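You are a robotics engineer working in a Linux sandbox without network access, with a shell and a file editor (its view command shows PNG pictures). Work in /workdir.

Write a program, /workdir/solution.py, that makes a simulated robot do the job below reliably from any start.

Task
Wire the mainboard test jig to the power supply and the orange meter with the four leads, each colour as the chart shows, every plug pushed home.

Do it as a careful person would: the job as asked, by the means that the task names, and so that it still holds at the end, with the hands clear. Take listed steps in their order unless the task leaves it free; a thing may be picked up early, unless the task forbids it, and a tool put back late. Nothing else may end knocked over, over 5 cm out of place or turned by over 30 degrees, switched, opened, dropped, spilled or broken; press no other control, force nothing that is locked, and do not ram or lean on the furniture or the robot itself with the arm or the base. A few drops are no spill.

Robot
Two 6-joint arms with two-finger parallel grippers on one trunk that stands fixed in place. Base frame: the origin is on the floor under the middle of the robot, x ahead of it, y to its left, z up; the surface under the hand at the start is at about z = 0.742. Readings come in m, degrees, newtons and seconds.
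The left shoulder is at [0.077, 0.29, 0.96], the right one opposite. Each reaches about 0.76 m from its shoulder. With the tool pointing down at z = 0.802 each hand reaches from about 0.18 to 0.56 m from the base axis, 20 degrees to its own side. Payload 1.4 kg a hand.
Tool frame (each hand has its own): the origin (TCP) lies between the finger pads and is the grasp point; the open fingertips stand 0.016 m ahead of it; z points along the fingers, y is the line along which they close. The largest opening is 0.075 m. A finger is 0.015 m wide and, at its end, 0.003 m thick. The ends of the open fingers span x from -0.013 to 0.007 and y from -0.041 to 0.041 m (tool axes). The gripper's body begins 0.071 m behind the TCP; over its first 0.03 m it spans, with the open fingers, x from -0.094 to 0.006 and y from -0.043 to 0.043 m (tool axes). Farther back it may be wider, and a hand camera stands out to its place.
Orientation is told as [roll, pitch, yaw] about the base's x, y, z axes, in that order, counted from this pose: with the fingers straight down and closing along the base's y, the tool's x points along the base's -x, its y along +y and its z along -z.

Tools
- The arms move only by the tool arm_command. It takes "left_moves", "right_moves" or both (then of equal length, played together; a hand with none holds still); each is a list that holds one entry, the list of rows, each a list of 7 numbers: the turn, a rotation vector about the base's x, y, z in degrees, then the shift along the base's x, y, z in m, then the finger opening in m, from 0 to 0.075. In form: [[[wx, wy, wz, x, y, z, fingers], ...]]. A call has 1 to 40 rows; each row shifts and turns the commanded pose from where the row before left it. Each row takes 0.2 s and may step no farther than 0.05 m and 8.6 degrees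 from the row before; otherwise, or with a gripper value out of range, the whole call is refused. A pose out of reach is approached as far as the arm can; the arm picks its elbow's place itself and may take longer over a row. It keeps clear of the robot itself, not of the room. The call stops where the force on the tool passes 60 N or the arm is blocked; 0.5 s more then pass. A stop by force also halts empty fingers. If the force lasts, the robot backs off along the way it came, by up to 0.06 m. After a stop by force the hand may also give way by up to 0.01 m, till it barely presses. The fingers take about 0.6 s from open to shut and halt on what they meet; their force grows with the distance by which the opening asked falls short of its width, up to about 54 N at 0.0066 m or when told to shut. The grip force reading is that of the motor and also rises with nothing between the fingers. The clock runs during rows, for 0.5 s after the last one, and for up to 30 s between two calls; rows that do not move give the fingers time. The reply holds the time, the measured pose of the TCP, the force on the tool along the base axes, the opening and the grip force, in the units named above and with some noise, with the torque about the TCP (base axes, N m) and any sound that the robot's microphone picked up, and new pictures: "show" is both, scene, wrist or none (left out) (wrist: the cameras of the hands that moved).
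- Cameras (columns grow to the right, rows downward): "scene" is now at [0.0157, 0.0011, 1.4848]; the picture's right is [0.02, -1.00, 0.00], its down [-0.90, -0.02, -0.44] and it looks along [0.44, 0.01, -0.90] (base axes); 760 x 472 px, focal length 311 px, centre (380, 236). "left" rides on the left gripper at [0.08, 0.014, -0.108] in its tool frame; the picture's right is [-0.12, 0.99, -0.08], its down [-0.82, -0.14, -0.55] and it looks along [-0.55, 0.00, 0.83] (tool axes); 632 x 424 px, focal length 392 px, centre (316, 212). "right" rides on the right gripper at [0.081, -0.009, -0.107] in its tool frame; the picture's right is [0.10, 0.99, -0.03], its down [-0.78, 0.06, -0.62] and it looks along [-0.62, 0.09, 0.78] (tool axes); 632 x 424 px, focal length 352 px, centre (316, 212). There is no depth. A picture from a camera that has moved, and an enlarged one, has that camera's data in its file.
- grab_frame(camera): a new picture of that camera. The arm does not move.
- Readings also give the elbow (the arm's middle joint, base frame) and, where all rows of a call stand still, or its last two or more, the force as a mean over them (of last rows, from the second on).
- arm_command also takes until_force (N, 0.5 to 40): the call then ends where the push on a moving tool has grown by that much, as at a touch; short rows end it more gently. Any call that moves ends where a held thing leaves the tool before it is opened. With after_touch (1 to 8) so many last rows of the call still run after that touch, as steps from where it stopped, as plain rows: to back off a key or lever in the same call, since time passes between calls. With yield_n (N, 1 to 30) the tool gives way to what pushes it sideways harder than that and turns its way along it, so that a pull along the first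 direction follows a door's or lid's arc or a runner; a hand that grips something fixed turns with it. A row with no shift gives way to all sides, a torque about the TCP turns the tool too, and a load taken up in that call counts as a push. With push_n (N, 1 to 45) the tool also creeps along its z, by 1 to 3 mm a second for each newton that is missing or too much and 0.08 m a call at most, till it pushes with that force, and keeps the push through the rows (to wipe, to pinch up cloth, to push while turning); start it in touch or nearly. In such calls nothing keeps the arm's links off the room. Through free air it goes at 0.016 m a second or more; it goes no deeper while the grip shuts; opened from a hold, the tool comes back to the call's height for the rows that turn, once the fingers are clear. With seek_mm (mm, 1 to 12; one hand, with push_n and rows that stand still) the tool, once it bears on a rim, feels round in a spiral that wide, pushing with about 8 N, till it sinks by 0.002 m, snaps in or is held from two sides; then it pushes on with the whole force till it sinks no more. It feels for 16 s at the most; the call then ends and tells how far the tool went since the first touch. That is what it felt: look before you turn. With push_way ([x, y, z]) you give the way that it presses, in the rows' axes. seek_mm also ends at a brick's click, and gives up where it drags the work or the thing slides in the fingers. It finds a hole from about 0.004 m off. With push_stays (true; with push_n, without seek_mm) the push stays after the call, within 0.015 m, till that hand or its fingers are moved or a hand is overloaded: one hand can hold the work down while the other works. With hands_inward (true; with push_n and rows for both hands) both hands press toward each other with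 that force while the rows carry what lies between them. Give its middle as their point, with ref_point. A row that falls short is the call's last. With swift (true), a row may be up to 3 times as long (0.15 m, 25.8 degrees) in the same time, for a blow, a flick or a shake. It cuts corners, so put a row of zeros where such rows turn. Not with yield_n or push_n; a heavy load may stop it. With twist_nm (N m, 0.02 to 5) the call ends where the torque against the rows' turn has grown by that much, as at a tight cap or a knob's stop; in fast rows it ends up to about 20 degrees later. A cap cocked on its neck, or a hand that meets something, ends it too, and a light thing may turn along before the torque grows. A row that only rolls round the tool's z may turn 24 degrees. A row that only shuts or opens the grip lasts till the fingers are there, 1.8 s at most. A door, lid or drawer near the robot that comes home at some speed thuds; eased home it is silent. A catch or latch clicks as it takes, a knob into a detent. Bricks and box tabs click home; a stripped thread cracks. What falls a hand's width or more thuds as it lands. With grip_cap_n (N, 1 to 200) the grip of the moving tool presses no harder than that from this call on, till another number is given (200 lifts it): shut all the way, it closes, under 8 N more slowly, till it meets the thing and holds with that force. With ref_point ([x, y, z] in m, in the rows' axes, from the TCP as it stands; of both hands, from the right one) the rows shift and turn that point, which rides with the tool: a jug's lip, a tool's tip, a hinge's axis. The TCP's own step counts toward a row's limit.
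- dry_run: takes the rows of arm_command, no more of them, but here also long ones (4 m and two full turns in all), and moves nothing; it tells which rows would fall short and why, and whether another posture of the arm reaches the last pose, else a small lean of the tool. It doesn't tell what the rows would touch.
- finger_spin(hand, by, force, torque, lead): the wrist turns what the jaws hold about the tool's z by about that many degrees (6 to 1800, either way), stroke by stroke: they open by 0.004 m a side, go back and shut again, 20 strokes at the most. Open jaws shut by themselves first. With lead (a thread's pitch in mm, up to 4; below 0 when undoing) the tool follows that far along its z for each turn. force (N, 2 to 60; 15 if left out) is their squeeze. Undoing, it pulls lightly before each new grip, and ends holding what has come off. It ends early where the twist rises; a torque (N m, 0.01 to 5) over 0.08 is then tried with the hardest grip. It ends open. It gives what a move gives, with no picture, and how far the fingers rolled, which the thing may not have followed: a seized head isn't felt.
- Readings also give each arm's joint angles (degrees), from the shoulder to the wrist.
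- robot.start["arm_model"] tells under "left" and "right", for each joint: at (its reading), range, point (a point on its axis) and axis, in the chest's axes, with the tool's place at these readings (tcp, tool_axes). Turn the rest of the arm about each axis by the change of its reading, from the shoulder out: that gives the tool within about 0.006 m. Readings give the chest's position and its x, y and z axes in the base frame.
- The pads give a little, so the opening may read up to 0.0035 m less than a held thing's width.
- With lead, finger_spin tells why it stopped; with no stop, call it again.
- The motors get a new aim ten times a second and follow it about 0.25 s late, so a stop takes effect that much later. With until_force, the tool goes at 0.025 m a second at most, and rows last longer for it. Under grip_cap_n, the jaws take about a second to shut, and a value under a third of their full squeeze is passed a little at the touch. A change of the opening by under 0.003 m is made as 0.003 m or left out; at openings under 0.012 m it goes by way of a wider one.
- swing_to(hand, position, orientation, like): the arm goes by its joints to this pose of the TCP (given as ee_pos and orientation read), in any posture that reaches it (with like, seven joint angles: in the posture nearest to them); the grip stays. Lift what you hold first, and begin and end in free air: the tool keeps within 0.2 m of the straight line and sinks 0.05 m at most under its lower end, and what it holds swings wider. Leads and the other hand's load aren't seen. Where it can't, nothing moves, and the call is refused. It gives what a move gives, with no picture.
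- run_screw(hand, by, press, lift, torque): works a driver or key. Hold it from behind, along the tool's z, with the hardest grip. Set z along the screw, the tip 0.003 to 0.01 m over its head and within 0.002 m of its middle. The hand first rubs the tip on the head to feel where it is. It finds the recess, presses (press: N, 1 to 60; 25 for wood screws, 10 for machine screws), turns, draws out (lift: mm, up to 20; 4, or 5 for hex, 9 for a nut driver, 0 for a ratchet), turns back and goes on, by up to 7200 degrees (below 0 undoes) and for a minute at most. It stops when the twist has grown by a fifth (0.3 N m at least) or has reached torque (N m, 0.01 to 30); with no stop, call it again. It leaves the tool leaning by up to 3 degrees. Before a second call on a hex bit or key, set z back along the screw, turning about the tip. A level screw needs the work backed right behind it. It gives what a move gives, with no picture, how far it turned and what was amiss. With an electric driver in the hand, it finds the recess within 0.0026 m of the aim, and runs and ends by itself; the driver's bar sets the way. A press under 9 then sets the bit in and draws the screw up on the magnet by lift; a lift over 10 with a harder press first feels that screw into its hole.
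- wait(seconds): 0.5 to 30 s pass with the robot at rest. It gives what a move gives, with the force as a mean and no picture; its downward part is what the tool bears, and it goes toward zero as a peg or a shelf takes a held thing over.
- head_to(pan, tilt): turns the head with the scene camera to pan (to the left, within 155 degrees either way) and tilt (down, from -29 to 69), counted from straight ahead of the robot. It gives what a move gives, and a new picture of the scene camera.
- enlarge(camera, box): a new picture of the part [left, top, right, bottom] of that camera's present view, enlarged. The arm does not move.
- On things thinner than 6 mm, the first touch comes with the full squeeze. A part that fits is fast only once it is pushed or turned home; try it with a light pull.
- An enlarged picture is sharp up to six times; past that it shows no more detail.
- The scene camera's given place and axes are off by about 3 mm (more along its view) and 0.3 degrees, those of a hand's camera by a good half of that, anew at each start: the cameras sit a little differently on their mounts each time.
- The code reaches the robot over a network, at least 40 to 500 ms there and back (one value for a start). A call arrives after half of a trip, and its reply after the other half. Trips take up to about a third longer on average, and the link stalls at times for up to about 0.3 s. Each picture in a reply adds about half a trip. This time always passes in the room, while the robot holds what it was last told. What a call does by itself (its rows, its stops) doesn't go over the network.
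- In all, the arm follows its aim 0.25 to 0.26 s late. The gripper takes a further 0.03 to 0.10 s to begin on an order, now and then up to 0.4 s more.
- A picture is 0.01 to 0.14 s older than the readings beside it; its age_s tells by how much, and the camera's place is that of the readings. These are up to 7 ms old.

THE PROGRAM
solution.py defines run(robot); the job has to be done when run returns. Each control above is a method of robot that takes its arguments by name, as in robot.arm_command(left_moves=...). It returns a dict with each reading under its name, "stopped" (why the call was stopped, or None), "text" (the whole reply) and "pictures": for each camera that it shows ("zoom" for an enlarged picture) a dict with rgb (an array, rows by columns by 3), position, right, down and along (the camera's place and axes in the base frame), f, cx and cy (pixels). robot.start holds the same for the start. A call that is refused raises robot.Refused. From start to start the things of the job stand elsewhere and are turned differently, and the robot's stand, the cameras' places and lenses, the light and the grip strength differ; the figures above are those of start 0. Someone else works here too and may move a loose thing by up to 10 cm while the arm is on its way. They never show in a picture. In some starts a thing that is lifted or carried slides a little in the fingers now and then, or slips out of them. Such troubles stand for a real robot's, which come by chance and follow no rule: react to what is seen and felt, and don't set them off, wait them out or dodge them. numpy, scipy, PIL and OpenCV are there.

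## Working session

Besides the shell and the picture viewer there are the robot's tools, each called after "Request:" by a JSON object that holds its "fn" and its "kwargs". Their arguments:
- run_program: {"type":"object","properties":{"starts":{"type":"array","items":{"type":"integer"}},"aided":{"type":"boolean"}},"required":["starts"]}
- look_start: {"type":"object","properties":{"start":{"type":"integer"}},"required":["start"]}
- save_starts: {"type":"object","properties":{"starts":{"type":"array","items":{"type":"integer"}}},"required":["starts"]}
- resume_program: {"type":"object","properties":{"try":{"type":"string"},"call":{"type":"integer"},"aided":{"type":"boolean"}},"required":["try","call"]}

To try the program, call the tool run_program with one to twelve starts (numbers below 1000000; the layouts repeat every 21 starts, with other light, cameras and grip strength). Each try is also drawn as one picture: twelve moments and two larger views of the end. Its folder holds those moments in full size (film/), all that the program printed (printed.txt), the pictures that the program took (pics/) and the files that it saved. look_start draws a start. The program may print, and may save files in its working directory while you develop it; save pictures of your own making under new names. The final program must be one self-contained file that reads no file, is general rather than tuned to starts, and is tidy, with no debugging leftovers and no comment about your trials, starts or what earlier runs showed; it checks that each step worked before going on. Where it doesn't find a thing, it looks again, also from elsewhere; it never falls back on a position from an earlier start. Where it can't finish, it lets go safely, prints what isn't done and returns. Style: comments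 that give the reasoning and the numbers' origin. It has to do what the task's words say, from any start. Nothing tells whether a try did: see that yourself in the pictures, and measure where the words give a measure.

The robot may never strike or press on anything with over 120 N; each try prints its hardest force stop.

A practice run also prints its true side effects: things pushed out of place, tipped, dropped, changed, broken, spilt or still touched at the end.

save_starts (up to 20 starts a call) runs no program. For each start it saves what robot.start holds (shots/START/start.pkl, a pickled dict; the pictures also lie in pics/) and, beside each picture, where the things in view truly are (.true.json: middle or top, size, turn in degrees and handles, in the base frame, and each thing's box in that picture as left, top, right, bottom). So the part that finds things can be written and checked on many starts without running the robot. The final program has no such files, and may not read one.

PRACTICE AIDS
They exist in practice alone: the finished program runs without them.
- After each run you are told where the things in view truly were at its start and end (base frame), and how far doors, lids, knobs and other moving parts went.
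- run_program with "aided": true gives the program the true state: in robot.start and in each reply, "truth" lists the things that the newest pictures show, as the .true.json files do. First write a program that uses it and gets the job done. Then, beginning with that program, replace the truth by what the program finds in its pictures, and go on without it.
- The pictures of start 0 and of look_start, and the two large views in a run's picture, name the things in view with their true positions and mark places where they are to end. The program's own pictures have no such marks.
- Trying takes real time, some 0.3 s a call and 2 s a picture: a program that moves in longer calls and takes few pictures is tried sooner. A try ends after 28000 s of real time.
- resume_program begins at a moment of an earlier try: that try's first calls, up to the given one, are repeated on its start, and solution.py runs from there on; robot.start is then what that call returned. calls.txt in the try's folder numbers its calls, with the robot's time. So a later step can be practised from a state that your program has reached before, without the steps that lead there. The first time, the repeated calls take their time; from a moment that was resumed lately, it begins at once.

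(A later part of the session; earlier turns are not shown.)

```bash
cd /workdir && cat src/d_see.py src/e_bench.py
```

```text
# ---------------------------------------------------------------- finding things in pictures

# Colours of the leads, as multiples of the grey mat's red, green and blue.
LEAD_COLOURS = {'red': (1.3, 0.38, 0.35), 'black': (0.31, 0.3, 0.3),
                'blue': (0.38, 0.68, 1.35), 'yellow': (1.5, 1.25, 0.24)}

Ring = namedtuple('Ring', 'point score colour')


def disc(diameter):
    return cv2.getStructuringElement(cv2.MORPH_ELLIPSE, (int(diameter) | 1,) * 2)


def opened(mask, diameter):
    return cv2.morphologyEx(np.uint8(mask), cv2.MORPH_OPEN, disc(diameter)) > 0


def grown(mask, diameter):
    return cv2.dilate(np.uint8(mask), disc(diameter)) > 0


def largest_part(mask):
    labels, count = ndimage.label(mask)
    return labels == 1 + np.argmax(np.bincount(labels.ravel())[1:]) if count else mask


def pixels_of(mask):
    return np.argwhere(mask)[:, ::-1]


def peaks(score, least, spacing):
    """Local maxima of a score image as (column, row), the highest first."""
    score = np.float32(score)
    found = pixels_of((score > least) & (score == cv2.dilate(score, disc(2 * spacing))))
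    return found[np.argsort(-score[found[:, 1], found[:, 0]])]


def colour_name(rgb):
    """The nearest printed colour; black, grey and white are all 'plain'."""
    if np.ptp(rgb) < 0.2 * max(rgb) + 28:       # a colour cast makes up to 25 of it, a true colour over 60
        return 'plain'
    hue = cv2.cvtColor(np.float32([[rgb]]), cv2.COLOR_RGB2HSV)[0, 0, 0]
    hues = {'red': 0, 'yellow': 48, 'green': 135, 'blue': 220}
    return min(hues, key=lambda name: abs(wrapped((hue - hues[name]) * DEG)))


def find_rings(views, patch, radius):
    """Sockets and printed rings: places where the colour depends mostly on the distance from the middle."""
    image = np.float32(rectify(views, patch))
    reach = round(1.2 * radius / patch.pitch)
    distance = np.hypot(*np.mgrid[-reach - 1:reach + 2, -reach - 1:reach + 2])
    circles = np.maximum(1 - np.abs(distance - np.arange(reach + 1)[:, None, None]), 0)
    circles /= circles.sum()

    def power(kernel):
        return (cv2.filter2D(image, -1, kernel) ** 2).sum(-1) / kernel.sum()

    flat = power(circles.sum(0))
    variance = cv2.filter2D((image ** 2).sum(-1), -1, circles.sum(0)) - flat
    score = (sum(power(circle) for circle in circles) - flat) / (variance + 60)     # 60: the cameras' grain
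    rings = []
    for pixel in peaks(score, 0.35, reach)[:80]:
        before, after = sample(score, pixel - np.eye(2)), sample(score, pixel + np.eye(2))
        top = score[pixel[1], pixel[0]]
        middle = pixel + (after - before) / (2 * (2 * top - before - after) + 1e-9)     # the parabola's vertex
        band = middle + 0.76 * radius / patch.pitch * heading(np.arange(16) * np.pi / 8)[:, :2]
        rgb = [np.median(sample(image[..., channel], band)) for channel in range(3)]
        rings.append(Ring(patch.world(middle), top, colour_name(rgb)))
    return rings


def find_row(rings, offsets, colours, rightward):
    """The rings, from left to right, that stand in a row with about these offsets and have these colours."""
    points, rows = np.array([ring.point for ring in rings]), []
    for first, last in itertools.permutations(points, 2):
        if (last - first) @ rightward > 0 and abs(norm(last - first) / np.ptp(offsets) - 1) < 0.12:
            expected = first + np.outer((offsets - offsets[0]) / np.ptp(offsets), last - first)
            misses = norm(expected[:, None] - points)
            row = [rings[i] for i in misses.argmin(1)]
            if misses.min(1).max() < 3 * MM and sorted(ring.colour for ring in row) == sorted(colours):
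                rows.append(row)
    return max(rows, key=lambda row: sum(ring.score for ring in row), default=None)


def misfit(image, colour, darkest, brightest):
    """Each pixel's distance from a colour that may be lit more or less brightly."""
    colour = np.float32(colour)
    shade = np.clip((image * colour).sum(-1) / ((colour ** 2).sum(-1) + 1e-6), darkest, brightest)
    return norm(image - shade[..., None] * colour)


def lead_maps(image, mat):
    """For each lead colour, how surely (0 to 1) each pixel has it rather than another's or the background's."""
    small = cv2.medianBlur(cv2.resize(image, None, fx=0.25, fy=0.25, interpolation=cv2.INTER_AREA), 15)
    background = np.float32(cv2.resize(small, image.shape[1::-1]) / mat)
    image = np.float32(cv2.GaussianBlur(image, (0, 0), 0.6) / mat)
    misfits = {name: misfit(image, colour, 0.5, 1.3) for name, colour in LEAD_COLOURS.items()}
    misfits['background'] = np.minimum(misfit(image, background, 0.7, 1.1), misfit(image, (1, 1, 1), 0.75, 2))
    maps = {}
    for name in LEAD_COLOURS:
        others = np.min([value for other, value in misfits.items() if other != name], axis=0)
        maps[name] = np.clip(0.5 + (others - misfits[name] - 0.04) / (others + misfits[name] + 0.04), 0, 1)
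    return maps


def beyond_polygon(places, corners):
    """About how far each place lies outside a convex polygon; negative inside."""
    normals = unit((np.roll(corners, 1, axis=0) - corners)[:, ::-1] * [1, -1])
    normals *= np.where((normals * (corners - corners.mean(0))).sum(1) < 0, -1, 1)[:, None]
    return (places @ normals.T - (corners * normals).sum(1)).max(1)


def outline_weights(places, outside, blur):
    """Weights that take the mean just inside an outline less the mean just outside it."""
    weights = -outside * np.exp(-0.5 * (outside / blur) ** 2)
    weights /= np.where(weights > 0, weights[weights > 0].sum(), -weights[weights < 0].sum())
    return places[np.abs(outside) < 3 * blur], weights[np.abs(outside) < 3 * blur]


def fit_shape(image, patch, shape, points, azimuths):
    """The level pose near the given candidates at which a shape's weighted samples of the image sum highest.

    `shape` gives sample places and weights for an azimuth. Returns the score, the place and the azimuth."""
    def score(point, azimuth):
        places, weights = shape(azimuth)
        return sample(image, patch.pixel(point[..., None, :] + places @ turn(UP, azimuth)[:, :2].T)) @ weights

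    scores = np.array([score(points, azimuth) for azimuth in azimuths])
    a, p = np.unravel_index(scores.argmax(), scores.shape)

    def pose(x):
        return points[p] + [x[0] * MM, x[1] * MM, 0], azimuths[a] + x[2] * 2 * DEG

    best = minimize(lambda x: -score(*pose(x)), np.zeros(3), method='Nelder-Mead',
                    options={'initial_simplex': np.eye(4, 3), 'xatol': 0.05})
    return -best.fun, *pose(best.x)


def trace(toll, start, end=None):
    """The pixels of the cheapest way through an image of tolls, on which a cable costs 1 and all else more.

    Without an end, the way leads to where it has gained the most by following the cable."""
    index = np.arange(toll.size).reshape(toll.shape)
    steps = [(index[:, :-1], index[:, 1:], 1), (index[:-1], index[1:], 1),
             (index[:-1, :-1], index[1:, 1:], 2 ** 0.5), (index[:-1, 1:], index[1:, :-1], 2 ** 0.5)]
    here, there, length = np.hstack([np.reshape(np.broadcast_arrays(*step), (3, -1)) for step in steps])
    here, there = here.astype(int), there.astype(int)
    graph = sparse.csr_matrix((length * (toll.flat[here] + toll.flat[there]) / 2, (here, there)), (toll.size,) * 2)

    def node(pixel):
        return np.ravel_multi_index(np.int32(pixel[::-1] + 0.5), toll.shape, mode='clip')

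    costs, previous = dijkstra(graph, directed=False, indices=node(start), return_predecessors=True)
    if end is None:
        gains = 4 * norm(pixels_of(toll > 0) - start) - costs
        way = [np.where(toll.ravel() < 2, gains, -np.inf).argmax()]
    else:
        way = [node(end)]
    while previous[way[-1]] >= 0:
        way.append(previous[way[-1]])
    return np.transpose(np.unravel_index(way[::-1], toll.shape))[:, ::-1]


# ---------------------------------------------------------------- the bench

# Sizes of the equipment, measured in rectified pictures. They all vary together by a few percent,
# so each is multiplied by the scale that the length of the jig's row of sockets gives.
JIG_SOCKETS, JIG_HEIGHT = np.array([-103, -44, 44, 103]) * MM, 28 * MM
METER_SOCKETS, METER_HEIGHT = np.array([-26, 0, 26]) * MM, 32 * MM
SUPPLY_SOCKETS, SUPPLY_SOCKET_HEIGHT = np.array([-35.1, 0, 35.1]) * MM, 33 * MM
SUPPLY_SIZE, SUPPLY_RIM = np.array([112, 145, 126]) * MM, 2 * MM       # the panel stands out of the blue case by its rim
SUPPLY_PIVOT = np.array([0, 0.16, 0])       # what the supply turns about when its front is pushed aside
RING_RADIUS = 8.5 * MM
PLUG_WIDTH, PLUG_LENGTH, PIN_LENGTH, SLEEVE_LENGTH = 12 * MM, 29 * MM, 16 * MM, 10 * MM
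LEAD_LENGTH = 0.465         # between the middles of its plugs; the one size that does not vary
ARCH_HEIGHT = 0.13          # how high a cable rises from a plug that stands in the jig or the meter

# The sockets from left to right, on the bench as on the chart.
SOCKET_NAMES = ['supply -', 'supply EARTH', 'supply +', 'jig 19 V', 'jig GND', 'jig REF', 'jig TEST',
                'meter A', 'meter COM', 'meter V']

BASE = Frame(np.zeros(3), np.eye(3))
BASE_PLATE = Box(BASE, [-0.1, -0.43, 0.75], [0.16, 0.43, 0.87])      # the robot's, on which both arms stand
MAT = Box(BASE, [-0.41, -0.25, -1], [0.41, -0.03, 1])       # its part in front of the devices, in the bench's frame

Socket = namedtuple('Socket', 'panel colour')       # the panel's origin is the hole, its z points out of it
# A plug that lies on the bench: the middle of its body, the heading of its pin, and how clearly it shows.
Plug = namedtuple('Plug', 'colour middle azimuth score')


class Bench:
    """What the scene camera has found.

    `frame` lies on the bench top under the middle of the jig's sockets: x runs along them to the
    right, y toward the wall."""

    def __init__(self, link):
        self.link = link
        self.height = 0.742         # good to about 0.01 m; calibrating an arm measures it
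        self.sockets, self.plugs = {}, []
        self.wired, self.snapped = {}, {}       # by socket: its plug's colour, and whether that was heard to go home

    def photograph(self, points, focal=1150, pan=0):
        """Views that show the points; a focal length of 1150 px resolves 0.75 mm on the bench."""
        whole = View(self.link.call('head_to', pan=pan, tilt=58)['pictures']['scene'])
        return self.link.enlarge('scene', whole, points, focal)

    def find_fixtures(self, views):
        """Locate the jig and the meter in its cradle, both of which are screwed down, and the chart behind the jig."""
        ahead = Frame.level([0, 0, self.height + JIG_HEIGHT], -90 * DEG)
        rings = find_rings(views, Patch(ahead, (-0.6, 0.6), (0.2, 0.8), 0.8 * MM), RING_RADIUS)
        jig = find_row(rings, JIG_SOCKETS, ['red', 'plain', 'blue', 'yellow'], ahead.axes[:, 0])
        meter = find_row(rings, METER_SOCKETS, ['plain', 'plain', 'red'], ahead.axes[:, 0])
        if not (jig and meter):
            raise Failed('the sockets of the jig and the meter were not found')
        self.eye = views[0].frame.origin
        row = jig[-1].point - jig[0].point
        self.scale = norm(row) / np.ptp(JIG_SOCKETS)
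        for name, ring in zip(SOCKET_NAMES[3:], jig + meter):
            top = self.height + self.scale * (JIG_HEIGHT if 'jig' in name else METER_HEIGHT)
            point = pierce(self.eye, ring.point - self.eye, Frame.level(top * UP, 0))
            self.sockets[name] = Socket(Frame.level(point, azimuth_of(row)), ring.colour)
        middle = np.mean([self.sockets[name].panel.origin for name in SOCKET_NAMES[3:7]], axis=0)
        self.frame = Frame.level(np.r_[middle[:2], self.height], azimuth_of(row))
        # The chart, 0.42 m wide, leans against the wall by about 7 degrees.
        leaning = Frame(self.frame.world([0, 0.126, 0]), self.frame.axes @ turn([1, 0, 0], 82.5 * DEG))
        self.chart = Patch(leaning, (-0.21, 0.21), (0.05, 0.34), 0.7 * MM)

    def plane(self, height):
        return Frame(self.frame.world(height * UP), self.frame.axes)

    def read_chart(self, views):
        """The lead colour for each socket that gets one: the colour of the line below its ring on the chart."""
        rings = find_rings(views, self.chart, 9.5 * MM)
        level = np.median([ring.point[2] for ring in rings[:len(SOCKET_NAMES)]] or [0])
        rings = [ring for ring in rings if abs(ring.point[2] - level) < 5 * MM and ring.score > 0.6]
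        rings.sort(key=lambda ring: self.frame.local(ring.point)[0])
        unlike = sum(ring.colour != self.sockets[name].colour for ring, name in zip(rings[3:], SOCKET_NAMES[3:]))
        if len(rings) != len(SOCKET_NAMES) or unlike > 1:
            raise Failed("the chart's rings do not match the sockets")
        self.supply_colours = [ring.colour for ring in rings[:3]]
        image = cv2.medianBlur(rectify(views, self.chart), 3)
        image = image * (180 / np.median(image, axis=(0, 1)))       # the paper becomes a neutral light grey
        wiring = {}
        for name, ring in zip(SOCKET_NAMES, rings):
            column, row = np.round(self.chart.pixel(ring.point) + [0, 35 * MM / self.chart.pitch]).astype(int)
            colour = 'black' if image[row, column].max() < 80 else colour_name(image[row, column])
            if colour in LEAD_COLOURS:
                wiring[name] = colour
        if sorted(wiring.values()) != sorted(2 * list(LEAD_COLOURS)):
            raise Failed('the chart does not show two ends for each lead')
        return wiring

    def find_supply(self, views):
        """Fit the outline of the supply's blue case. `supply` lies under the middle of its front panel, y into the case."""
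        width, depth, height = self.scale * SUPPLY_SIZE
        patch = Patch(self.plane(height / 2), (-0.6, 0.05), (-0.28, 0.26), MM)
        image = np.float32(cv2.GaussianBlur(rectify(views, patch), (0, 0), 1) / self.mat)
        # Hue is used because shade changes it little: 0 for the mat, 0.2 for the case, 0.55 for lead and mainboard.
        blueness = (image[..., 2] - image[..., 0]) / (image[..., 2] + image[..., 0] + 0.05)
        blueness[(blueness > 0.36) | (image[..., 0] > 0.8)] = 0
        case = largest_part(opened(blueness > 0.09, 21))
        if not case.any():
            raise Failed('the supply was not found')
        likeness = np.clip(2 * blueness / np.median(blueness[case]) - 0.5, 0, 1)
        corners = Box(BASE, [-width / 2, SUPPLY_RIM - depth / 2, -height / 2],
                      [width / 2, depth / 2 - SUPPLY_RIM, height / 2]).corners()
        top, walls = [1, 3, 7, 5], [[0, 1, 3, 2], [4, 5, 7, 6], [2, 3, 7, 6]]      # left, right and back

        def shape(azimuth):
            eye = Frame.level(middle, azimuth).local(self.eye)
            outline = pierce(eye, corners - eye, BASE)[:, :2]
            places = np.transpose(grid(*[np.arange(-0.16, 0.16, 0.7 * blur)] * 2))
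            outside = beyond_polygon(places, outline[top])
            for wall in walls:
                centre, beyond = corners[wall].mean(0), beyond_polygon(places, outline[wall])
                facing = unit(centre) @ unit(eye - centre)
                # Walls help the rough search only, and not at a grazing angle, where they mirror the room.
                if facing > 0.3 and blur > 5 * MM:
                    outside = np.minimum(outside, beyond)
                elif facing > 0:
                    outside[beyond < 0] = 1
            return outline_weights(places, outside, blur)

        middle = patch.world(pixels_of(case).mean(0))
        azimuths = azimuth_of(self.frame.axes[:, 0]) + np.arange(-100, 101, 5) * DEG
        for blur in (10 * MM, 5 * MM, 3 * MM):
            near = middle + np.transpose(grid(*[np.arange(-6, 7) * blur] * 2, [0]))
            score, middle, *azimuths = fit_shape(likeness, patch, shape, near, azimuths)
        if score < 0.5:
            raise Failed("the supply's outline was not found")
        self.place_supply(Frame.level(middle, azimuths[0]) @ Frame.level([0, -depth / 2, -height / 2], 0))

    def place_supply(self, frame):
        self.supply = frame
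        for name, offset, colour in zip(SOCKET_NAMES, SUPPLY_SOCKETS, self.supply_colours):
            hole = self.supply.world(self.scale * np.array([offset, 0, SUPPLY_SOCKET_HEIGHT]))
            self.sockets[name] = Socket(Frame(hole, self.supply.axes @ turn([1, 0, 0], 90 * DEG)), colour)

    def devices(self):
        """Boxes round the three devices, their knobs and the plugs that are in."""
        meter = Frame(np.r_[self.sockets['meter COM'].panel.origin[:2], self.height], self.frame.axes)
        width, depth, height = SUPPLY_SIZE / MM
        boxes = [(self.frame, [-150, -31, 0], [150, 100, JIG_HEIGHT / MM]),
                 (self.frame, [-110, 30, 0], [115, 104, 42]),                   # the mainboard
                 (self.frame, [-166, 30, 0], [166, 60, 6]),                     # the mounting tabs
                 (meter, [-47, -25, 0], [47, 130, METER_HEIGHT / MM]),
                 (meter, [-22, 28, 0], [22, 74, 48]),                           # the range dial
                 (meter, [-68, 40, 0], [68, 70, 6]),
                 (self.supply, [-width / 2, 0, 0], [width / 2, depth, height]),
                 (self.supply, [-34, -10, 66], [-18, 0, 81]),                   # the knobs
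                 (self.supply, [18, -10, 66], [34, 0, 81])]
        boxes += [(self.sockets[name].panel, [-7, -7, 0], [7, 7, 40]) for name in self.wired]
        return [Box(frame, np.multiply(low, self.scale * MM), np.multiply(high, self.scale * MM))
                for frame, low, high in boxes]

    def open_ground(self, patch, eye):
        """Mask of where the bench top is not hidden from `eye` by a device or the robot's base plate."""
        mask = np.uint8(np.abs(self.frame.local(patch.points())[..., 1] + 0.07) < 0.2)
        for box in self.devices() + [BASE_PLATE]:
            corners = box.corners()
            corners[:, 2] = np.minimum(corners[:, 2], eye[2] - 0.03)
            outline = patch.pixel(pierce(eye, corners - eye, patch.frame))
            cv2.fillConvexPoly(mask, cv2.convexHull(np.int32(np.round(outline))), 0)
        return mask

    def find_plugs(self, colour, likeness, patch, eye):
        """The plugs that show in one colour's map, the clearest first."""
        half_length, half_width, sleeve = self.scale * np.array([PLUG_LENGTH / 2, PLUG_WIDTH / 2, SLEEVE_LENGTH])
        places = np.transpose(grid(np.linspace(-1, 1, 41) * (half_length + sleeve), np.linspace(-13, 13, 23) * MM))
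        thickness = cv2.GaussianBlur(likeness, (0, 0), 5 * MM / patch.pitch)
        plugs = []
        for pixel in peaks(thickness, 0.45, 15 * MM / patch.pitch)[:12]:
            near = patch.world(pixel)

            def shape(azimuth):
                # Seen at a slant, the body's sides widen its outline.
                slant = np.abs(Frame.level(eye, azimuth).local(near)[:2]) / (eye[2] - near[2])
                body = (np.abs(places) - [half_length, half_width] - 0.6 * half_width * slant).max(1)
                tail = np.maximum(places[:, 0], np.abs(places[:, 1]) - half_width / 2)
                return outline_weights(places, np.minimum(body, tail), 2.5 * MM)

            around = near + np.transpose(grid(*[np.arange(-6, 7, 3) * MM] * 2, [0]))
            fits = [fit_shape(likeness, patch, shape, around, np.arange(0, 360, 10) * DEG)]
            fits.append(fit_shape(likeness, patch, shape, around, [fits[0][2] + np.pi]))
            score, middle, azimuth = max(fits, key=lambda fit: fit[0])
            plugs.append(Plug(colour, middle, azimuth, score))
        return [plug for plug in sorted(plugs, key=lambda plug: -plug.score) if plug.score > 0.6 and
                not any(other.score > plug.score and norm(other.middle - plug.middle) < 10 * MM for other in plugs)]

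    def ground(self):
        """The part of the bench where leads may lie, at the height of a lying plug's axis."""
        return Patch(self.plane(self.scale * PLUG_WIDTH / 2), (-0.54, 0.52), (-0.28, 0.14), 0.8 * MM)

    def survey(self, views):
        """Locate everything that is loose."""
        patch = self.ground()
        self.mat = np.median(rectify(views, Patch(self.frame, (-0.3, 0.3), (-0.2, -0.06), 3 * MM)), axis=(0, 1))
        self.find_supply(views)
        self.visible = self.open_ground(patch, self.eye)
        self.maps, self.cables, self.plugs, self.unseen = {}, {}, [], []
        for colour, likeness in lead_maps(rectify(views, patch), self.mat).items():
            self.maps[colour] = self.visible * likeness
            self.cables[colour] = patch.world(pixels_of(opened(likeness > 0.5, 3)))
            plugs = self.find_plugs(colour, self.maps[colour], patch, self.eye)
            for name in [name for name in self.wired if self.wired[name] == colour]:
                core = self.sockets[name].panel.world(np.transpose(grid([-3, 0, 3], [-3, 0, 3], range(10, 29, 2))) * MM)
                shown = np.mean(sample(likeness, patch.pixel(pierce(self.eye, core - self.eye, patch.frame))) > 0.5)
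                # Cables may hide over half of a plug, but one that did not snap has to show clearly that it stands.
                if shown < (0.3 if self.snapped[name] else 0.85):
                    self.unseen.append(name)
                    if not self.snapped[name] or len(plugs) + len(self.anchors(colour)) > 2:
                        del self.wired[name]
            self.plugs += plugs[:2 - len(self.anchors(colour))]
        self.plugs += [self.hidden_plug(colour) for colour in self.maps
                       if len(self.anchors(colour)) < 2 and all(plug.colour != colour for plug in self.plugs)]

    def anchors(self, colour):
        """Where the lead's cable leaves those of its plugs that are in."""
        return [self.sockets[name].panel.world((PLUG_LENGTH + SLEEVE_LENGTH) * UP)
                for name in self.wired if self.wired[name] == colour]

    def follow(self, colour, start, end=None):
        """Points along a lead. Where its colour is missing, it rather runs under something than over bare ground."""
        patch = self.ground()
        cover = cv2.dilate(np.max([*self.maps.values(), 1.0 - self.visible], axis=0), disc(3))
        toll = 1 + 10 * (1 - cv2.GaussianBlur(self.maps[colour], (0, 0), 1)) ** 2 + 30 * (1 - cover)
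        ends = [patch.pixel(pierce(self.eye, point - self.eye, patch.frame))
                for point in (start, end) if point is not None]
        return patch.world(ndimage.gaussian_filter1d(trace(toll, *ends) * 1.0, 6, axis=0, mode='nearest'))

    def hidden_plug(self, colour):
        """A stand-in for a plug that does not show: where its cable is last seen."""
        seen = largest_part(opened(self.maps[colour] > 0.6, 3))
        if not seen.any():
            raise Failed(f'the {colour} lead was not found')
        course = self.follow(colour, self.follow(colour, self.ground().world(pixels_of(seen)[0]))[-1])
        for anchor in self.anchors(colour):
            course = course if norm(course[0] - anchor) > norm(course[-1] - anchor) else course[::-1]
        return Plug(colour, course[0], azimuth_of(course[0] - course[:30][-1]), 0)

    def course(self, plug):
        """Points along the cable, from this plug on."""
        others = [other.middle for other in self.plugs if other.colour == plug.colour and other is not plug]
        return self.follow(plug.colour, plug.middle, *others, *self.anchors(plug.colour))

    def uncovered(self, plug):
        """The points of the cable's course up to where it first runs under another lead."""
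        course = self.course(plug)
        pixels = self.ground().pixel(course)
        covered = np.any([sample(self.maps[other], pixels) > 0.7 for other in self.maps if other != plug.colour], axis=0)
        return course[:1 + np.argmax(np.r_[covered, True])]

    def cable_over(self, name, colour):
        """The place and heading of another lead's cable that a plug of this colour would pinch in the socket, or None."""
        panel, ring = self.sockets[name]
        for other in sorted(set(LEAD_COLOURS) - {colour, ring, 'black'}):       # the holes themselves are black
            points = pierce(self.eye, self.cables[other] - self.eye, panel.moved(4 * MM * panel.axes[:, 2]))
            gaps = norm(panel.local(points)[:, :2])
            if np.sum(gaps < RING_RADIUS) > 10:         # a plug's corners reach as far as the ring
                near = points[gaps < 15 * MM]
                return near.mean(0), azimuth_of(np.linalg.eigh(np.cov(near.T))[1][:, -1])
        return None

    def slack(self, colour, points):
        """By how much the lead's loose plug could go beyond the points; the bends at its two ends take 0.055 m."""
        return np.min([LEAD_LENGTH - 0.055 - norm(points - anchor) for anchor in self.anchors(colour)] +
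                      [np.ones(len(points))], axis=0)

    def crowding(self, colour, middles, azimuths, width):
        """The area (mm2) of cables and plugs where the fingers would land round things of that colour and width."""
        along, across = grid(np.arange(-22, 17, 2) * MM, np.arange(-18, 19, 2) * MM)
        offsets = np.c_[along, across, 0 * along] @ np.swapaxes(turn(UP, azimuths), -1, -2)
        pixels = self.ground().pixel(middles[..., None, :] + offsets)
        beside = np.abs(across) > width / 2 + 4 * MM
        return 4 * np.any([(sample(likeness, pixels) > 0.6) & (beside | (other != colour))
                           for other, likeness in self.maps.items()], axis=0).sum(-1)

    def free_ground(self, colour, points):
        """How far the points lie from the other leads and from where the mat ends or is hidden."""
        patch = self.ground()
        free = self.visible & (MAT.distance(self.frame.local(patch.points())) < 0)
        for other, likeness in self.maps.items():
            free &= (likeness < 0.6) | (other == colour)
        return sample(ndimage.distance_transform_edt(free), patch.pixel(points)) * patch.pitch
```

```bash
cd /workdir && cat src/f_plan.py src/g_calib.py src/h_hold.py; diff old/src_053/i_skill.py src/i_skill.py | grep -n -i "share\|weight"
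```

```text
# ---------------------------------------------------------------- keeping clear

FINGERTIPS = 16 * MM * UP        # in the tool's frame


def hand_shape(opening):
    """Spheres (tool frame) that cover the gripper, measured from its outline in pictures.

    Their radii include a margin that grows away from the fingertips, as the effect of a wrong lean does."""
    depths = np.array([16, 10, 3, -4, -12, -20, -28, -36, -43, -50]) * MM
    heels = np.interp(-depths, np.array([-16, 33.5, 43.5, 49]) * MM, np.array([-5.5, -54.5, -74.5, -94]) * MM)
    thicknesses = np.interp(-depths, np.array([-16, 3, 20, 35, 50]) * MM, np.array([3, 7, 13, 20, 28]) * MM)
    spheres = [(x, side * (opening / 2 + thickness), z, 0)
               for z, heel, thickness in zip(depths, heels, thicknesses)
               for x in np.linspace(heel, 6 * MM, 2 + int(-heel / 0.016)) for side in (-1, 1)]
    spheres += zip(*grid(np.linspace(-0.094, 0.006, 4), np.linspace(-0.045, 0.045, 4), [-0.055, -0.085], [0]))
    spheres += [(-0.044, 0, z, 0.028) for z in (-0.11, -0.14)]                          # motors
    spheres += [(0.02, 0, -0.122, 0.002), (0.055, 0, -0.122, 0.002), (0.087, 0, -0.12, 0.008)]    # camera and stalk
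    spheres = np.array(spheres)
    return spheres[:, :3], spheres[:, 3] + 0.06 * norm(spheres[:, :3] - FINGERTIPS)


class Pilot:
    """Finds and takes ways for one arm that touch nothing."""

    def __init__(self, arm, bench):
        self.arm, self.bench = arm, bench
        self.random = np.random.default_rng(0)
        self.colour = None          # of the lead that is being worked on
        self.hold = None            # the tool's frame within the plug's, while the fingers are shut on that lead

    def obstacles(self):
        frame, foot = self.bench.frame, self.arm.foot
        plugs = [Box(Frame.level(plug.middle, plug.azimuth), [-0.02, -0.006, -0.006], [0.015, 0.006, 0.006])
                 for plug in self.bench.plugs if plug.score and plug.colour != self.colour]
        return self.bench.devices() + plugs + [
            Box(frame, [-2, -2, -1], [2, 2, 0]),                    # bench top
            Box(frame, [-2, 0.165, 0], [2, 2, 2]),                  # back wall
            Box(frame, [-2, -2, 0], [-0.6, 2, 2]),                  # side wall with the door and its lever
            Box(frame, [-2, -0.02, 0.56], [2, 2, 2]),               # shelves
            Box(self.bench.chart.frame, [-0.215, 0, -0.1], [0.215, 0.35, 0.005]),
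            Box(BASE, BASE_PLATE.low, BASE_PLATE.high + 0.018),     # with the gap that the robot keeps from itself
            Box(BASE, [-0.2, -0.07, 0], [0.02, 0.07, 2]),           # mast and head
            Box(Frame.level(foot, 0), [-0.06, -0.06, -0.2], [0.07, 0.06, 0.05])]        # own shoulder

    def spheres(self, q, opening):
        """For each row of joint angles, the centres of spheres that cover the hand, a held pin and the forearm."""
        centres, radii = hand_shape(opening)
        if self.hold:
            centres = np.vstack([centres, self.hold.local([PLUG_LENGTH / 2 + PIN_LENGTH, 0, 0])])
            radii = np.r_[radii, 2 * MM]
        tool, tcp = self.arm.pose(q)
        joints, axes, _, _ = self.arm.chain(q)
        motor = joints[:, 4] - 0.065 * axes[:, 4]       # it stands out along the wrist's yaw axis
        limb = np.stack([*np.linspace(joints[:, 2], joints[:, 3], 6), joints[:, 4], motor], 1)
        return np.concatenate([tcp[:, None] + centres @ np.swapaxes(tool, 1, 2), limb], 1), np.r_[radii, [0.05] * 8]

    def clearance(self, q, opening):
        """The gap between the arm and the obstacles. If a held lead's other end is in, its slack counts as a gap too."""
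        centres, radii = self.spheres(q, opening)
        gaps = [(box.distance(centres) - radii).min(1) for box in self.obstacles()]
        if self.hold:
            gaps.append(self.bench.slack(self.colour, self.arm.pose(q)[1]))
        return np.min(gaps, axis=0)

    def room(self, q, opening):
        """Like `clearance`, but -1 for poses within 3 degrees of a joint's limit."""
        room, reached = np.full(len(q), -1.0), self.arm.slack(q) > 3 * DEG
        if reached.any():
            room[reached] = self.clearance(q[reached], opening)
        return room

    def altitude(self, q):
        """The height of the arm's lowest point over the bench."""
        centres, radii = self.spheres(q, self.arm.opening)
        return (centres[..., 2] - radii).min(1) - self.bench.height

    def postures(self, points, low, high):
        """Tool axes for an arm that is turned toward each point, drawn from a range of the hand's pitch (180 is
        straight down) and the wrist's yaw and roll, in degrees."""
        pitch, yaw, roll = self.random.uniform(low, high, (len(points), 3)).T * DEG
        return self.arm.chain(np.c_[azimuth_of(points - self.arm.foot), pitch, 0 * yaw, 0 * yaw, yaw, roll]).tool

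    def leg(self, start, end):
        """Joint angles on which the TCP goes straight while the tool turns as the joints would turn it."""
        _, _, tool, tcp = self.arm.chain(np.linspace(start, end, 3 + int(np.abs(end - start).max() / (4 * DEG))))
        return self.arm.angles(tool, np.linspace(tcp[0], tcp[-1], len(tcp)))[1:]

    def go(self, goal, margin=0.02):
        """Go straight if that is free, else by way of a point that is sought ever farther from the middle."""
        arm, start = self.arm, self.arm.q
        ends = np.array([start, goal])
        margin = min(margin, self.clearance(ends, arm.opening).min() - 2 * MM)
        floor = min(ARCH_HEIGHT, *self.altitude(ends)) - 0.02
        for spread in np.linspace(0, 1, 150):
            middle = arm.chain(ends).tcp.mean(0) + spread * self.random.normal([0, 0, 0.1], [0.12, 0.12, 0.06])
            via = arm.angles(arm.chain(ends.mean(0) + spread * self.random.normal(0, 0.4, 6)).tool, middle)
            path = np.vstack([self.leg(start, via), self.leg(via, goal)])
            if (np.abs(np.diff(path, axis=0)).max() < 12 * DEG and
                    arm.slack(path).min() > min(0, arm.slack(start) - DEG) and
                    self.altitude(path).min() > floor and self.clearance(path, arm.opening).min() > margin):
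                return arm.move(path)
        raise Failed(f'no free way was found for the {arm.side} arm')

    def raised(self, q):
        """The pose straight over q that is above the arches of the leads, or as near to that as there is room."""
        tool, tcp = self.arm.pose(q)
        rises = np.linspace(0, max(ARCH_HEIGHT - self.altitude(q[None])[0], 0), 10)
        poses = self.arm.solve(tool, tcp + np.outer(rises, UP))
        room = self.room(poses, self.arm.opening)
        return poses[np.argmin(np.r_[room[1:] > np.clip(room[0] - 2 * MM, 0, 0.01), False])]

    def hop(self, goal):
        """Go up, over and down: a cable that is met from above gives way, but one met from the side is dragged along."""
        for pose in (self.raised(self.arm.q), self.raised(goal)):
            if min(np.abs(pose - self.arm.q).max(), np.abs(pose - goal).max()) > 2 * DEG:
                self.go(pose)
        self.go(goal)


# ---------------------------------------------------------------- calibration

def calibrate_mount(arm):
    """Shift the hand camera's place so that it sees the open fingertips, dark against the wall, where they are."""
    tool = arm.frame()
    # A tip's rounded end lies 1.6 mm outside the pad's face.
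    tips = tool.world([[5 * MM, side * (arm.read('grip_width') / 2 + 1.6 * MM), 16 * MM] for side in (-1, 1)])
    rays = []
    for tip in tips:
        view = arm.look(tip, 1200)[-1]
        grey = cv2.GaussianBlur(cv2.cvtColor(view.rgb, cv2.COLOR_RGB2GRAY), (0, 0), 1)
        per_mm = view.focal * MM / norm(tip - view.frame.origin)
        near = pixels_of(np.ones_like(grey))
        near = near[norm(near - view.pixel(tip)) < 8 * per_mm]
        shades = grey[near[:, 1], near[:, 0]]
        finger = near[shades <= (np.percentile(shades, 1) + np.median(shades)) / 2]
        from_end = finger @ unit(view.pixel(tip - MM * tool.axes[:, 0]) - view.pixel(tip))
        rays.append(view.ray(finger[from_end < from_end.min() + 1.2 * per_mm].mean(0)))
    shift = least_squares(lambda x: np.cross((tips - view.frame.origin) / MM - x, rays).ravel(), np.zeros(3)).x * MM
    print('mount', shift @ tool.axes * 1e3)
    if norm(shift) < 12 * MM:       # more than that is no mounting error but something dark behind the fingers
        arm.mount = Frame(arm.mount.origin + shift @ tool.axes, arm.mount.axes)


def features(views, patch):
    """SIFT features of a flat surface seen square on: their places, angles and descriptors."""
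    grey = cv2.cvtColor(rectify(views, patch), cv2.COLOR_RGB2GRAY)
    keys, descriptors = cv2.SIFT_create(contrastThreshold=0.02).detectAndCompute(grey, None)
    return patch.world(np.reshape([key.pt for key in keys], (-1, 2))), [key.angle * DEG for key in keys], descriptors


def match(view, patch, reference):
    """Pixels of `view` that show the reference features of a patch, and those features' places."""
    margin = np.array([-0.04, 0.04])        # an uncalibrated hand camera is off by up to this much
    low, high = patch.frame.local(patch.world([[0, patch.shape[0]], [patch.shape[1], 0]]))
    points, angles, descriptors = features([view], Patch(patch.frame, [low[0], high[0]] + margin,
                                                         [low[1], high[1]] + margin, patch.pitch))
    places, known_angles, known = reference
    if min(len(points), len(places)) > 10:
        pairs = [(a.queryIdx, a.trainIdx) for a, b in cv2.BFMatcher().knnMatch(descriptors, known, 2)
                 if a.distance < 0.85 * b.distance and
                 abs(wrapped(angles[a.queryIdx] - known_angles[a.trainIdx])) < 25 * DEG]
        if len(pairs) > 10:
            seen, meant = np.transpose(pairs)
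            _, agree = cv2.findHomography(patch.pixel(points[seen]), patch.pixel(places[meant]), cv2.RANSAC, 3)
            agree = agree[:, 0] > 0
            if agree.sum() > 10:
                return view.pixel(points[seen[agree]]), places[meant[agree]]
    return np.zeros((0, 2)), np.zeros((0, 3))


def viewpoints(pilot, count=14):
    """Poses, as unlike each other as can be found, from which the hand camera has the jig or the meter in view."""
    arm, bench, random = pilot.arm, pilot.bench, pilot.random
    sockets = [bench.sockets[name].panel for name in SOCKET_NAMES[3:]]
    targets = random.choice([panel.world([0, 0.06, 0]) for panel in sockets], 4000)
    tool = pilot.postures(targets, [110, -30, -100], [210, 30, 100])
    # The fingers fill the picture's lower half, so the target is put 25 degrees off the tool's axis.
    sight = arm.mount.origin + np.outer(random.uniform(0.2, 0.28, len(targets)), turn([0, 1, 0], -25 * DEG) @ UP)
    q = arm.solve(tool, targets - apply(tool, sight))
    q = q[pilot.room(q, arm.WIDEST) > 0.035]
    chosen = [arm.PARK]
    for _ in range(count):
        chosen.append(q[norm(q[:, None] - chosen).min(1).argmax()])
    return sorted(chosen[1:], key=lambda pose: pose[5])


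def calibrate(pilots, bench):
    """Fit both arms' errors and the bench's height so that all cameras agree on the flat, printed surfaces."""
    scale, meter = bench.scale, bench.sockets['meter COM'].panel
    surfaces = [Patch(bench.plane(scale * JIG_HEIGHT), (-0.135, 0.135), (-0.028, 0.014), 0.5 * MM),
                Patch(meter, (-0.035, 0.035), (-0.012, 0.118), 0.5 * MM),
                Patch(bench.plane(scale * 35 * MM), (-0.105, 0.105), (0.03, 0.1), 0.5 * MM),     # the mainboard
                bench.chart]
    views = bench.photograph(np.vstack([patch.points()[::20, ::20].reshape(-1, 3) for patch in surfaces]))
    references = [features(views, patch) for patch in surfaces]
    shots = []
    for _ in range(2):
        for index, pilot in enumerate(pilots):
            for goal in viewpoints(pilot):
                try:
                    pilot.go(goal, margin=0.035)
                except Failed as trouble:
                    print(f'Leaving out a viewpoint: {trouble}.')
                    continue
                view = pilot.arm.look()[0]
                pixels, places = zip(*[match(view, *surface) for surface in zip(surfaces, references)])
                surface = np.repeat(range(len(surfaces)), [len(found) for found in pixels])
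                shots.append((index, pilot.arm.q, view, np.vstack(pixels), np.vstack(places), surface))
            pilot.go(pilot.arm.PARK, margin=0.035)
        useful = np.bincount([shot[0] for shot in shots if len(shot[3])], minlength=2)
        if useful.min() >= 7 and fit_errors([pilot.arm for pilot in pilots], bench, shots):
            return
    raise Failed('the cameras could not be brought to agree')


def fit_errors(arms, bench, shots):
    """Fit the arms' errors to the shots and adopt them; False if they do not explain the shots.

    Each feature lies on its ray from the scene camera. Also unknown is how far along the rays the surfaces lie
    (all together; the meter, the mainboard and the chart each; the chart's two slopes), and for each shot where
    the first joint, on which no weight bears, stands within its play."""
    angles = np.array([shot[1] for shot in shots])
    spread = np.r_[ERROR_SPREAD, ERROR_SPREAD, 0.012, 0.003, 0.003, 0.02, 0.02, 0.05, [0.002] * len(shots)]

    def unpack(x):
        errors, depths, play = np.split(x * spread, [2 * len(ERROR_SPREAD), -len(shots)])
        return ERROR_MEAN + errors.reshape(2, -1), depths, np.outer(play, np.eye(6)[0])

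    def misses(x):
        errors, (stretch, *own, sideways, upward), play = unpack(x)
        poses = [arm.pose(angles + play, error) for arm, error in zip(arms, errors)]
        result = []
        for i, (index, _, view, pixels, places, surface) in enumerate(shots):
            slopes = (surface == 3) * (bench.chart.frame.local(places)[:, :2] @ [sideways, upward] - 0.2 * upward)
            places = places + (places - bench.eye) * (stretch + np.r_[0, own][surface] + slopes)[:, None]
            view.frame = Frame(poses[index][1][i], poses[index][0][i]) @ arms[index].mount
            result.append(view.pixel(places) - pixels)
        return np.vstack(result)

    # The model holds to about a pixel, so a picture counts as 10 such measurements at most.
    share = np.concatenate([np.full(len(shot[3]), 10 / (len(shot[3]) + 20)) for shot in shots])
    x = np.zeros(len(spread))
    for tolerance in (50, 8, 3):
        weights = np.sqrt(share / (1 + (norm(misses(x)) / tolerance) ** 2))[:, None]
        x = least_squares(lambda x: np.r_[(weights * misses(x)).ravel(), x], x, method='lm', ftol=1e-4).x
    errors, (stretch, *rest), play = unpack(x)
    print('cal', np.median(norm(misses(x))), stretch, np.array(rest), np.round(x, 1))
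    if np.median(norm(misses(x))) > 2:
        return False
    for arm, error in zip(arms, errors):
        arm.error = error
    bench.height += stretch * (bench.height - bench.eye[2])
    return True


# ---------------------------------------------------------------- ways of holding and inserting a plug

JAW_GAP = 26 * MM           # the opening round a 12 mm plug: more than the arm errs by, and little room is taken
HOVER = 0.06                # the height from which the hand comes straight down, and to which it lifts

# `pin` is the frame of a plug that is home: its origin is the body's middle, and x points into the socket.
Insertion = namedtuple('Insertion', 'cost pilot hold pin')


def hold_at(lean, camera_ahead, back, thickness):
    """The tool's frame within that of a thing that lies on the bench (x toward its pin, z up).

    The fingers lean toward the pin, and their tips rest on the bench, `back` behind the thing's middle."""
    axes = turn([0, 1, 0], -lean) @ np.diag([1.0, -1, -1] if camera_ahead else [-1.0, 1, -1])
    tips = np.array([[-12.5, 0, 16], [0, 0, 16], [6, 0, 16]]) * MM @ axes.T      # heel, middle and toe of a fingertip
    return Frame([-back - tips[1, 0], 0, -tips[:, 2].min() - thickness / 2], axes)


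def insertions(pilot, name, toward):
    """For each hold with which this arm can bring a plug home in the socket, the best roll about the pin.

    `toward` is the direction in which the cable will leave."""
    arm, bench, panel = pilot.arm, pilot.bench, pilot.bench.sockets[name].panel
    # Leaning farther, the gripper's heel (29 degrees) or its camera (50) would meet the bench at the pick.
    leans = [(lean, True) for lean in range(29, -8, -6)] + [(lean, False) for lean in range(50, -1, -10)]
    rolls = np.arange(-180, 180, 4) * DEG
    pins = panel.axes @ turn(UP, rolls) @ np.transpose([[0, 0, -1], [-1, 0, 0], [0, 1, 0]])
    home = panel.world(bench.scale * PLUG_LENGTH / 2 * UP)
    spare = np.array([6, 6, 14, 20, 20, 12]) * DEG      # by this much the joints are aimed farther for the push
    options = []
    for lean, camera_ahead in leans:
        hold = hold_at(lean * DEG, camera_ahead, (4 if 'supply' in name else 1) * MM, bench.scale * PLUG_WIDTH)
        poses = [arm.solve(pins @ hold.axes, home + pins @ (hold.origin - [out, 0, 0]))
                 for out in (0, PIN_LENGTH + 12 * MM)]
        room = np.min([pilot.room(q, PLUG_WIDTH + 3 * MM) for q in poses], axis=0)
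        # Wanted are room, a straight wrist, range to spare, and that the cable falls away from the hand.
        cost = (np.maximum(8 * MM - room, 0) / (6 * MM)) ** 2 + poses[0][:, 4] ** 2
        cost += (np.minimum(arm.slack(poses[0], spare), 0) / (8 * DEG)) ** 2
        if 'supply' in name:        # the camera should face the panel
            cost += 0.5 * rolls ** 2 + 1.5 * camera_ahead
        else:
            cost += 0.4 * (1 - pins @ hold.axes[:, 2] @ toward)
        best = cost.argmin()
        if room[best] > -10 * MM:
            options.append(Insertion(cost[best], pilot, hold, Frame(home, pins[best])))
    return options


def can_take(pilot, hold, middles, azimuths):
    """Which of these lying plugs the hand can come down on with that hold."""
    axes, able = turn(UP, azimuths), np.ones(len(azimuths), bool)
    for height in (6 * MM, HOVER):
        if able.any():
            q = pilot.arm.solve(axes[able] @ hold.axes, (middles + axes @ hold.origin)[able] + height * UP)
            able[able] = pilot.room(q, JAW_GAP) > 0
    return able


22:<         force, share, rolls = 5, 0.8, self.twists(span)
24:>         force, weight, missed, rolls = 5, 0, False, self.twists(span)
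26:<             load = force * INWARD + min(share * force, 28) * down
28:>             load = force * INWARD + min(0.8 * force + weight, 28) * down
45:<                 share = min(share + 0.15, 1.4)
48:>             weight += 4 * (depth > 13 and gain > 1)         # deeper than where a plug snaps: the supply is sliding
```

```bash
cd /workdir && sed -n '/def push/,/def draw_back/p' old/src_053/i_skill.py; cat dev/devlib.py; ls runs | tail -20; cat last.sh; bash last.sh | cut -c1-220 | tail -50
```

```text
    def push(self, span):
        """Push ever harder until the plug snaps or it is plain that it will not. True if the pin is in the hole.

        The socket's spring takes up to about 20 N, but the supply slides under 5. So a level pin also bears down,
        the more so if the supply gives way. Twisting takes away the friction that this causes in the socket."""
        mouth = place = tip = self.place()
        down, fingers = self.down, self.tool[:, 2] @ self.hole.axes
        force, share, rolls = 5, 0.8, self.twists(span)
        print('    rolls', rolls.min(), rolls.max())
        for count in range(60):
            load = force * INWARD + min(share * force, 28) * down
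            gone = place - mouth
            place = self.press(mouth + gone * INWARD + (gone @ down) * down, load, rolls)
            before, tip = tip, place - BEND * (load - (load @ fingers) * fingers)
            depth, gain, drop = tip[0] - self.surface, tip[0] - before[0], (tip - mouth) @ down
            # The first 7 mm of a socket are free, and it keeps a level pin from dropping.
            missed = (count > 1 and place[0] - self.surface < 4.5) or (drop > 5 and depth < 7)
            felt = -self.hole.axes[:, 0] @ self.arm.read('wrist_force')
            if self.snapped() or missed or force > 32 or felt > 45 or drop > 9:
                break
            if depth > 13 and gain > 1:         # deeper than where a plug snaps: the supply is sliding
                share = min(share + 0.15, 1.4)
            force *= np.interp(gain, [0, 2.5, 5], [1.25, 1, 0.9])
        self.press(tip, 1.5 * INWARD)
        return not missed

    def draw_back(self):

import pickle,time,sys,types
np.set_printoptions(precision=4,suppress=True,linewidth=250,legacy='1.25')
class Rec:
    def __init__(s,robot): s.r=robot; s.log=[('start',{},s.strip(robot.start))]; s.Refused=robot.Refused; s.start=robot.start; s.last=robot.start; s.base=0
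    def strip(s,r):
        r=dict(r); r['pictures']={c:{k:v for k,v in p.items() if k!='rgb'} for c,p in r.get('pictures',{}).items()}; return r
    def __getattr__(s,n):
        if n.startswith('__'): raise AttributeError(n)
        def f(**k):
            r=getattr(s.r,n)(**k); s.log.append((n,k,s.strip(r))); s.last=r
            if r.get('heard') or r.get('stopped'): print('  [%d] heard'%(len(s.log)-1+s.base),r.get('heard'),'stopped',r.get('stopped'))
            if 'out of reach' in r.get('text',''): print([l for l in r['text'].split(chr(10)) if 'reach' in l])
            return r
        return f
    def save(s): pickle.dump(s.log,open('log.pkl','wb'))
def _mod():
    m=types.ModuleType('solmod'); m.__dict__.update(globals()); m.__name__='solmod'; sys.modules['solmod']=m
    for v in list(globals().values()):
        if isinstance(v,type) and v.__module__==__name__: v.__module__='solmod'
    Link.__getstate__=lambda s:{'x':0}
def keep(rb,name,state):
    _mod(); pickle.dump(state,open(name+'.pkl','wb')); print('KEPT',name,'at call',len(rb.log)-1+rb.base,'t',round(rb.last.get('time',0)),'cpu',round(time.process_time()))
def back(rb,path):
    _mod(); st=pickle.load(open(path,'rb')); st.link.robot=rb; st.link.readings=rb.start; st.link.snaps=0; return st
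def true_plug(rb,near,cam='scene'):
    T=[t for t in rb.last.get('truth',[]) if 'plug' in t['name']]
    return min(T,key=lambda t:norm(t['centre']-near)) if T else None
def plug_of(b,col,i): return sorted([p for p in b.plugs if p.colour==col],key=lambda p:b.frame.local(p.middle)[0])[i]
def tp(rb,near,cam='scene'):
    r=rb.grab_frame(camera=cam); t=true_plug(rb,near)
    return t
051_start50
052_start27
053_start63
053_start64
053_start65
053_start66
053_start67
053_start68
053_start69
053_start70
053_start71
053_start72
053_start73
053_start86
054_start72
055_start72
056_start72
057_start72
058_start72
059_start72
R=$(ls -d runs/* | tail -1); echo $R; awk '/^q /{f=1} f' $R/printed.txt | grep -v "^ *$\|task\|dangle" | sed 's/    press //; s/  */ /g; s/\[ /[/g; s/\. / /g; s/\.\]/]/g; s/ \]/]/g' | awk '{printf "%s%s", $0, (/^TRUE/?"\n":" || ")}'
runs/059_start72
q [54 76 39 9 29 65] bias [-0.1 0 -0.2 0.5 -0.6 -0.5] || TRUE plug [-33 -80 -29] yaw 0.0 tilt 90 hand [-29 -75 -29] 0 1 sup [0.593, 0.193, 0.8] -98.0 0
HOLD 0.5363199579203997 0.0658888149049868 [5 56 42 64 35 -65] || [-3.4, 2.6, 30.4] || [11.5 1.2 -0.5] 5 2 [16.8 1.5 -2.1] [1 -4 6] || TRUE plug [-33 -76 -29] yaw 1.0 tilt 90 hand [-27 -69 -28] 0 1 sup [0.593, 0.193, 0.8
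[16.8 0.6 -1.1] 6 2 [20 2.4 -2.3] [-6 -3 1] || TRUE plug [-33 -75 -29] yaw 1.0 tilt 90 hand [-27 -66 -28] 0 0 sup [0.593, 0.193, 0.8] -98.0 0
[20 0.9 -0.8] 7 2 [23.2 2.3 -1.2] [-12 2 -8] || TRUE plug [-32 -74 -29] yaw 2.0 tilt 90 hand [-25 -64 -29] 2 0 sup [0.594, 0.194, 0.8] -99.0 0
[23.2 1.4 -0.3] 7 2 [25.1 1.3 -1.3] [-6 -5 3] || TRUE plug [-33 -74 -29] yaw 2.0 tilt 90 hand [-26 -63 -28] 1 0 sup [0.595, 0.194, 0.8] -99.0 0
[25.1 0.8 -0.9] 8 2 [27.9 1.4 -1.2] [-12 -0 -4] || TRUE plug [-33 -72 -29] yaw 2.0 tilt 90 hand [-26 -62 -28] 1 0 sup [0.596, 0.194, 0.8] -99.0 0
 [405] heard snap stopped None || [27.9 0.9 -0.8] 8 2 [30.7 1 -0.8] [-8 -4 2] || TRUE plug [-33 -70 -29] yaw 1.0 tilt 90 hand [-26 -60 -28] 1 0 sup [0.597, 0.194, 0.8] -99.0 0
 ~~~~~~~~~^^^^^^^ ||  File "solution.py", line 1859, in push ||  raise KeyError || KeyError || 
```

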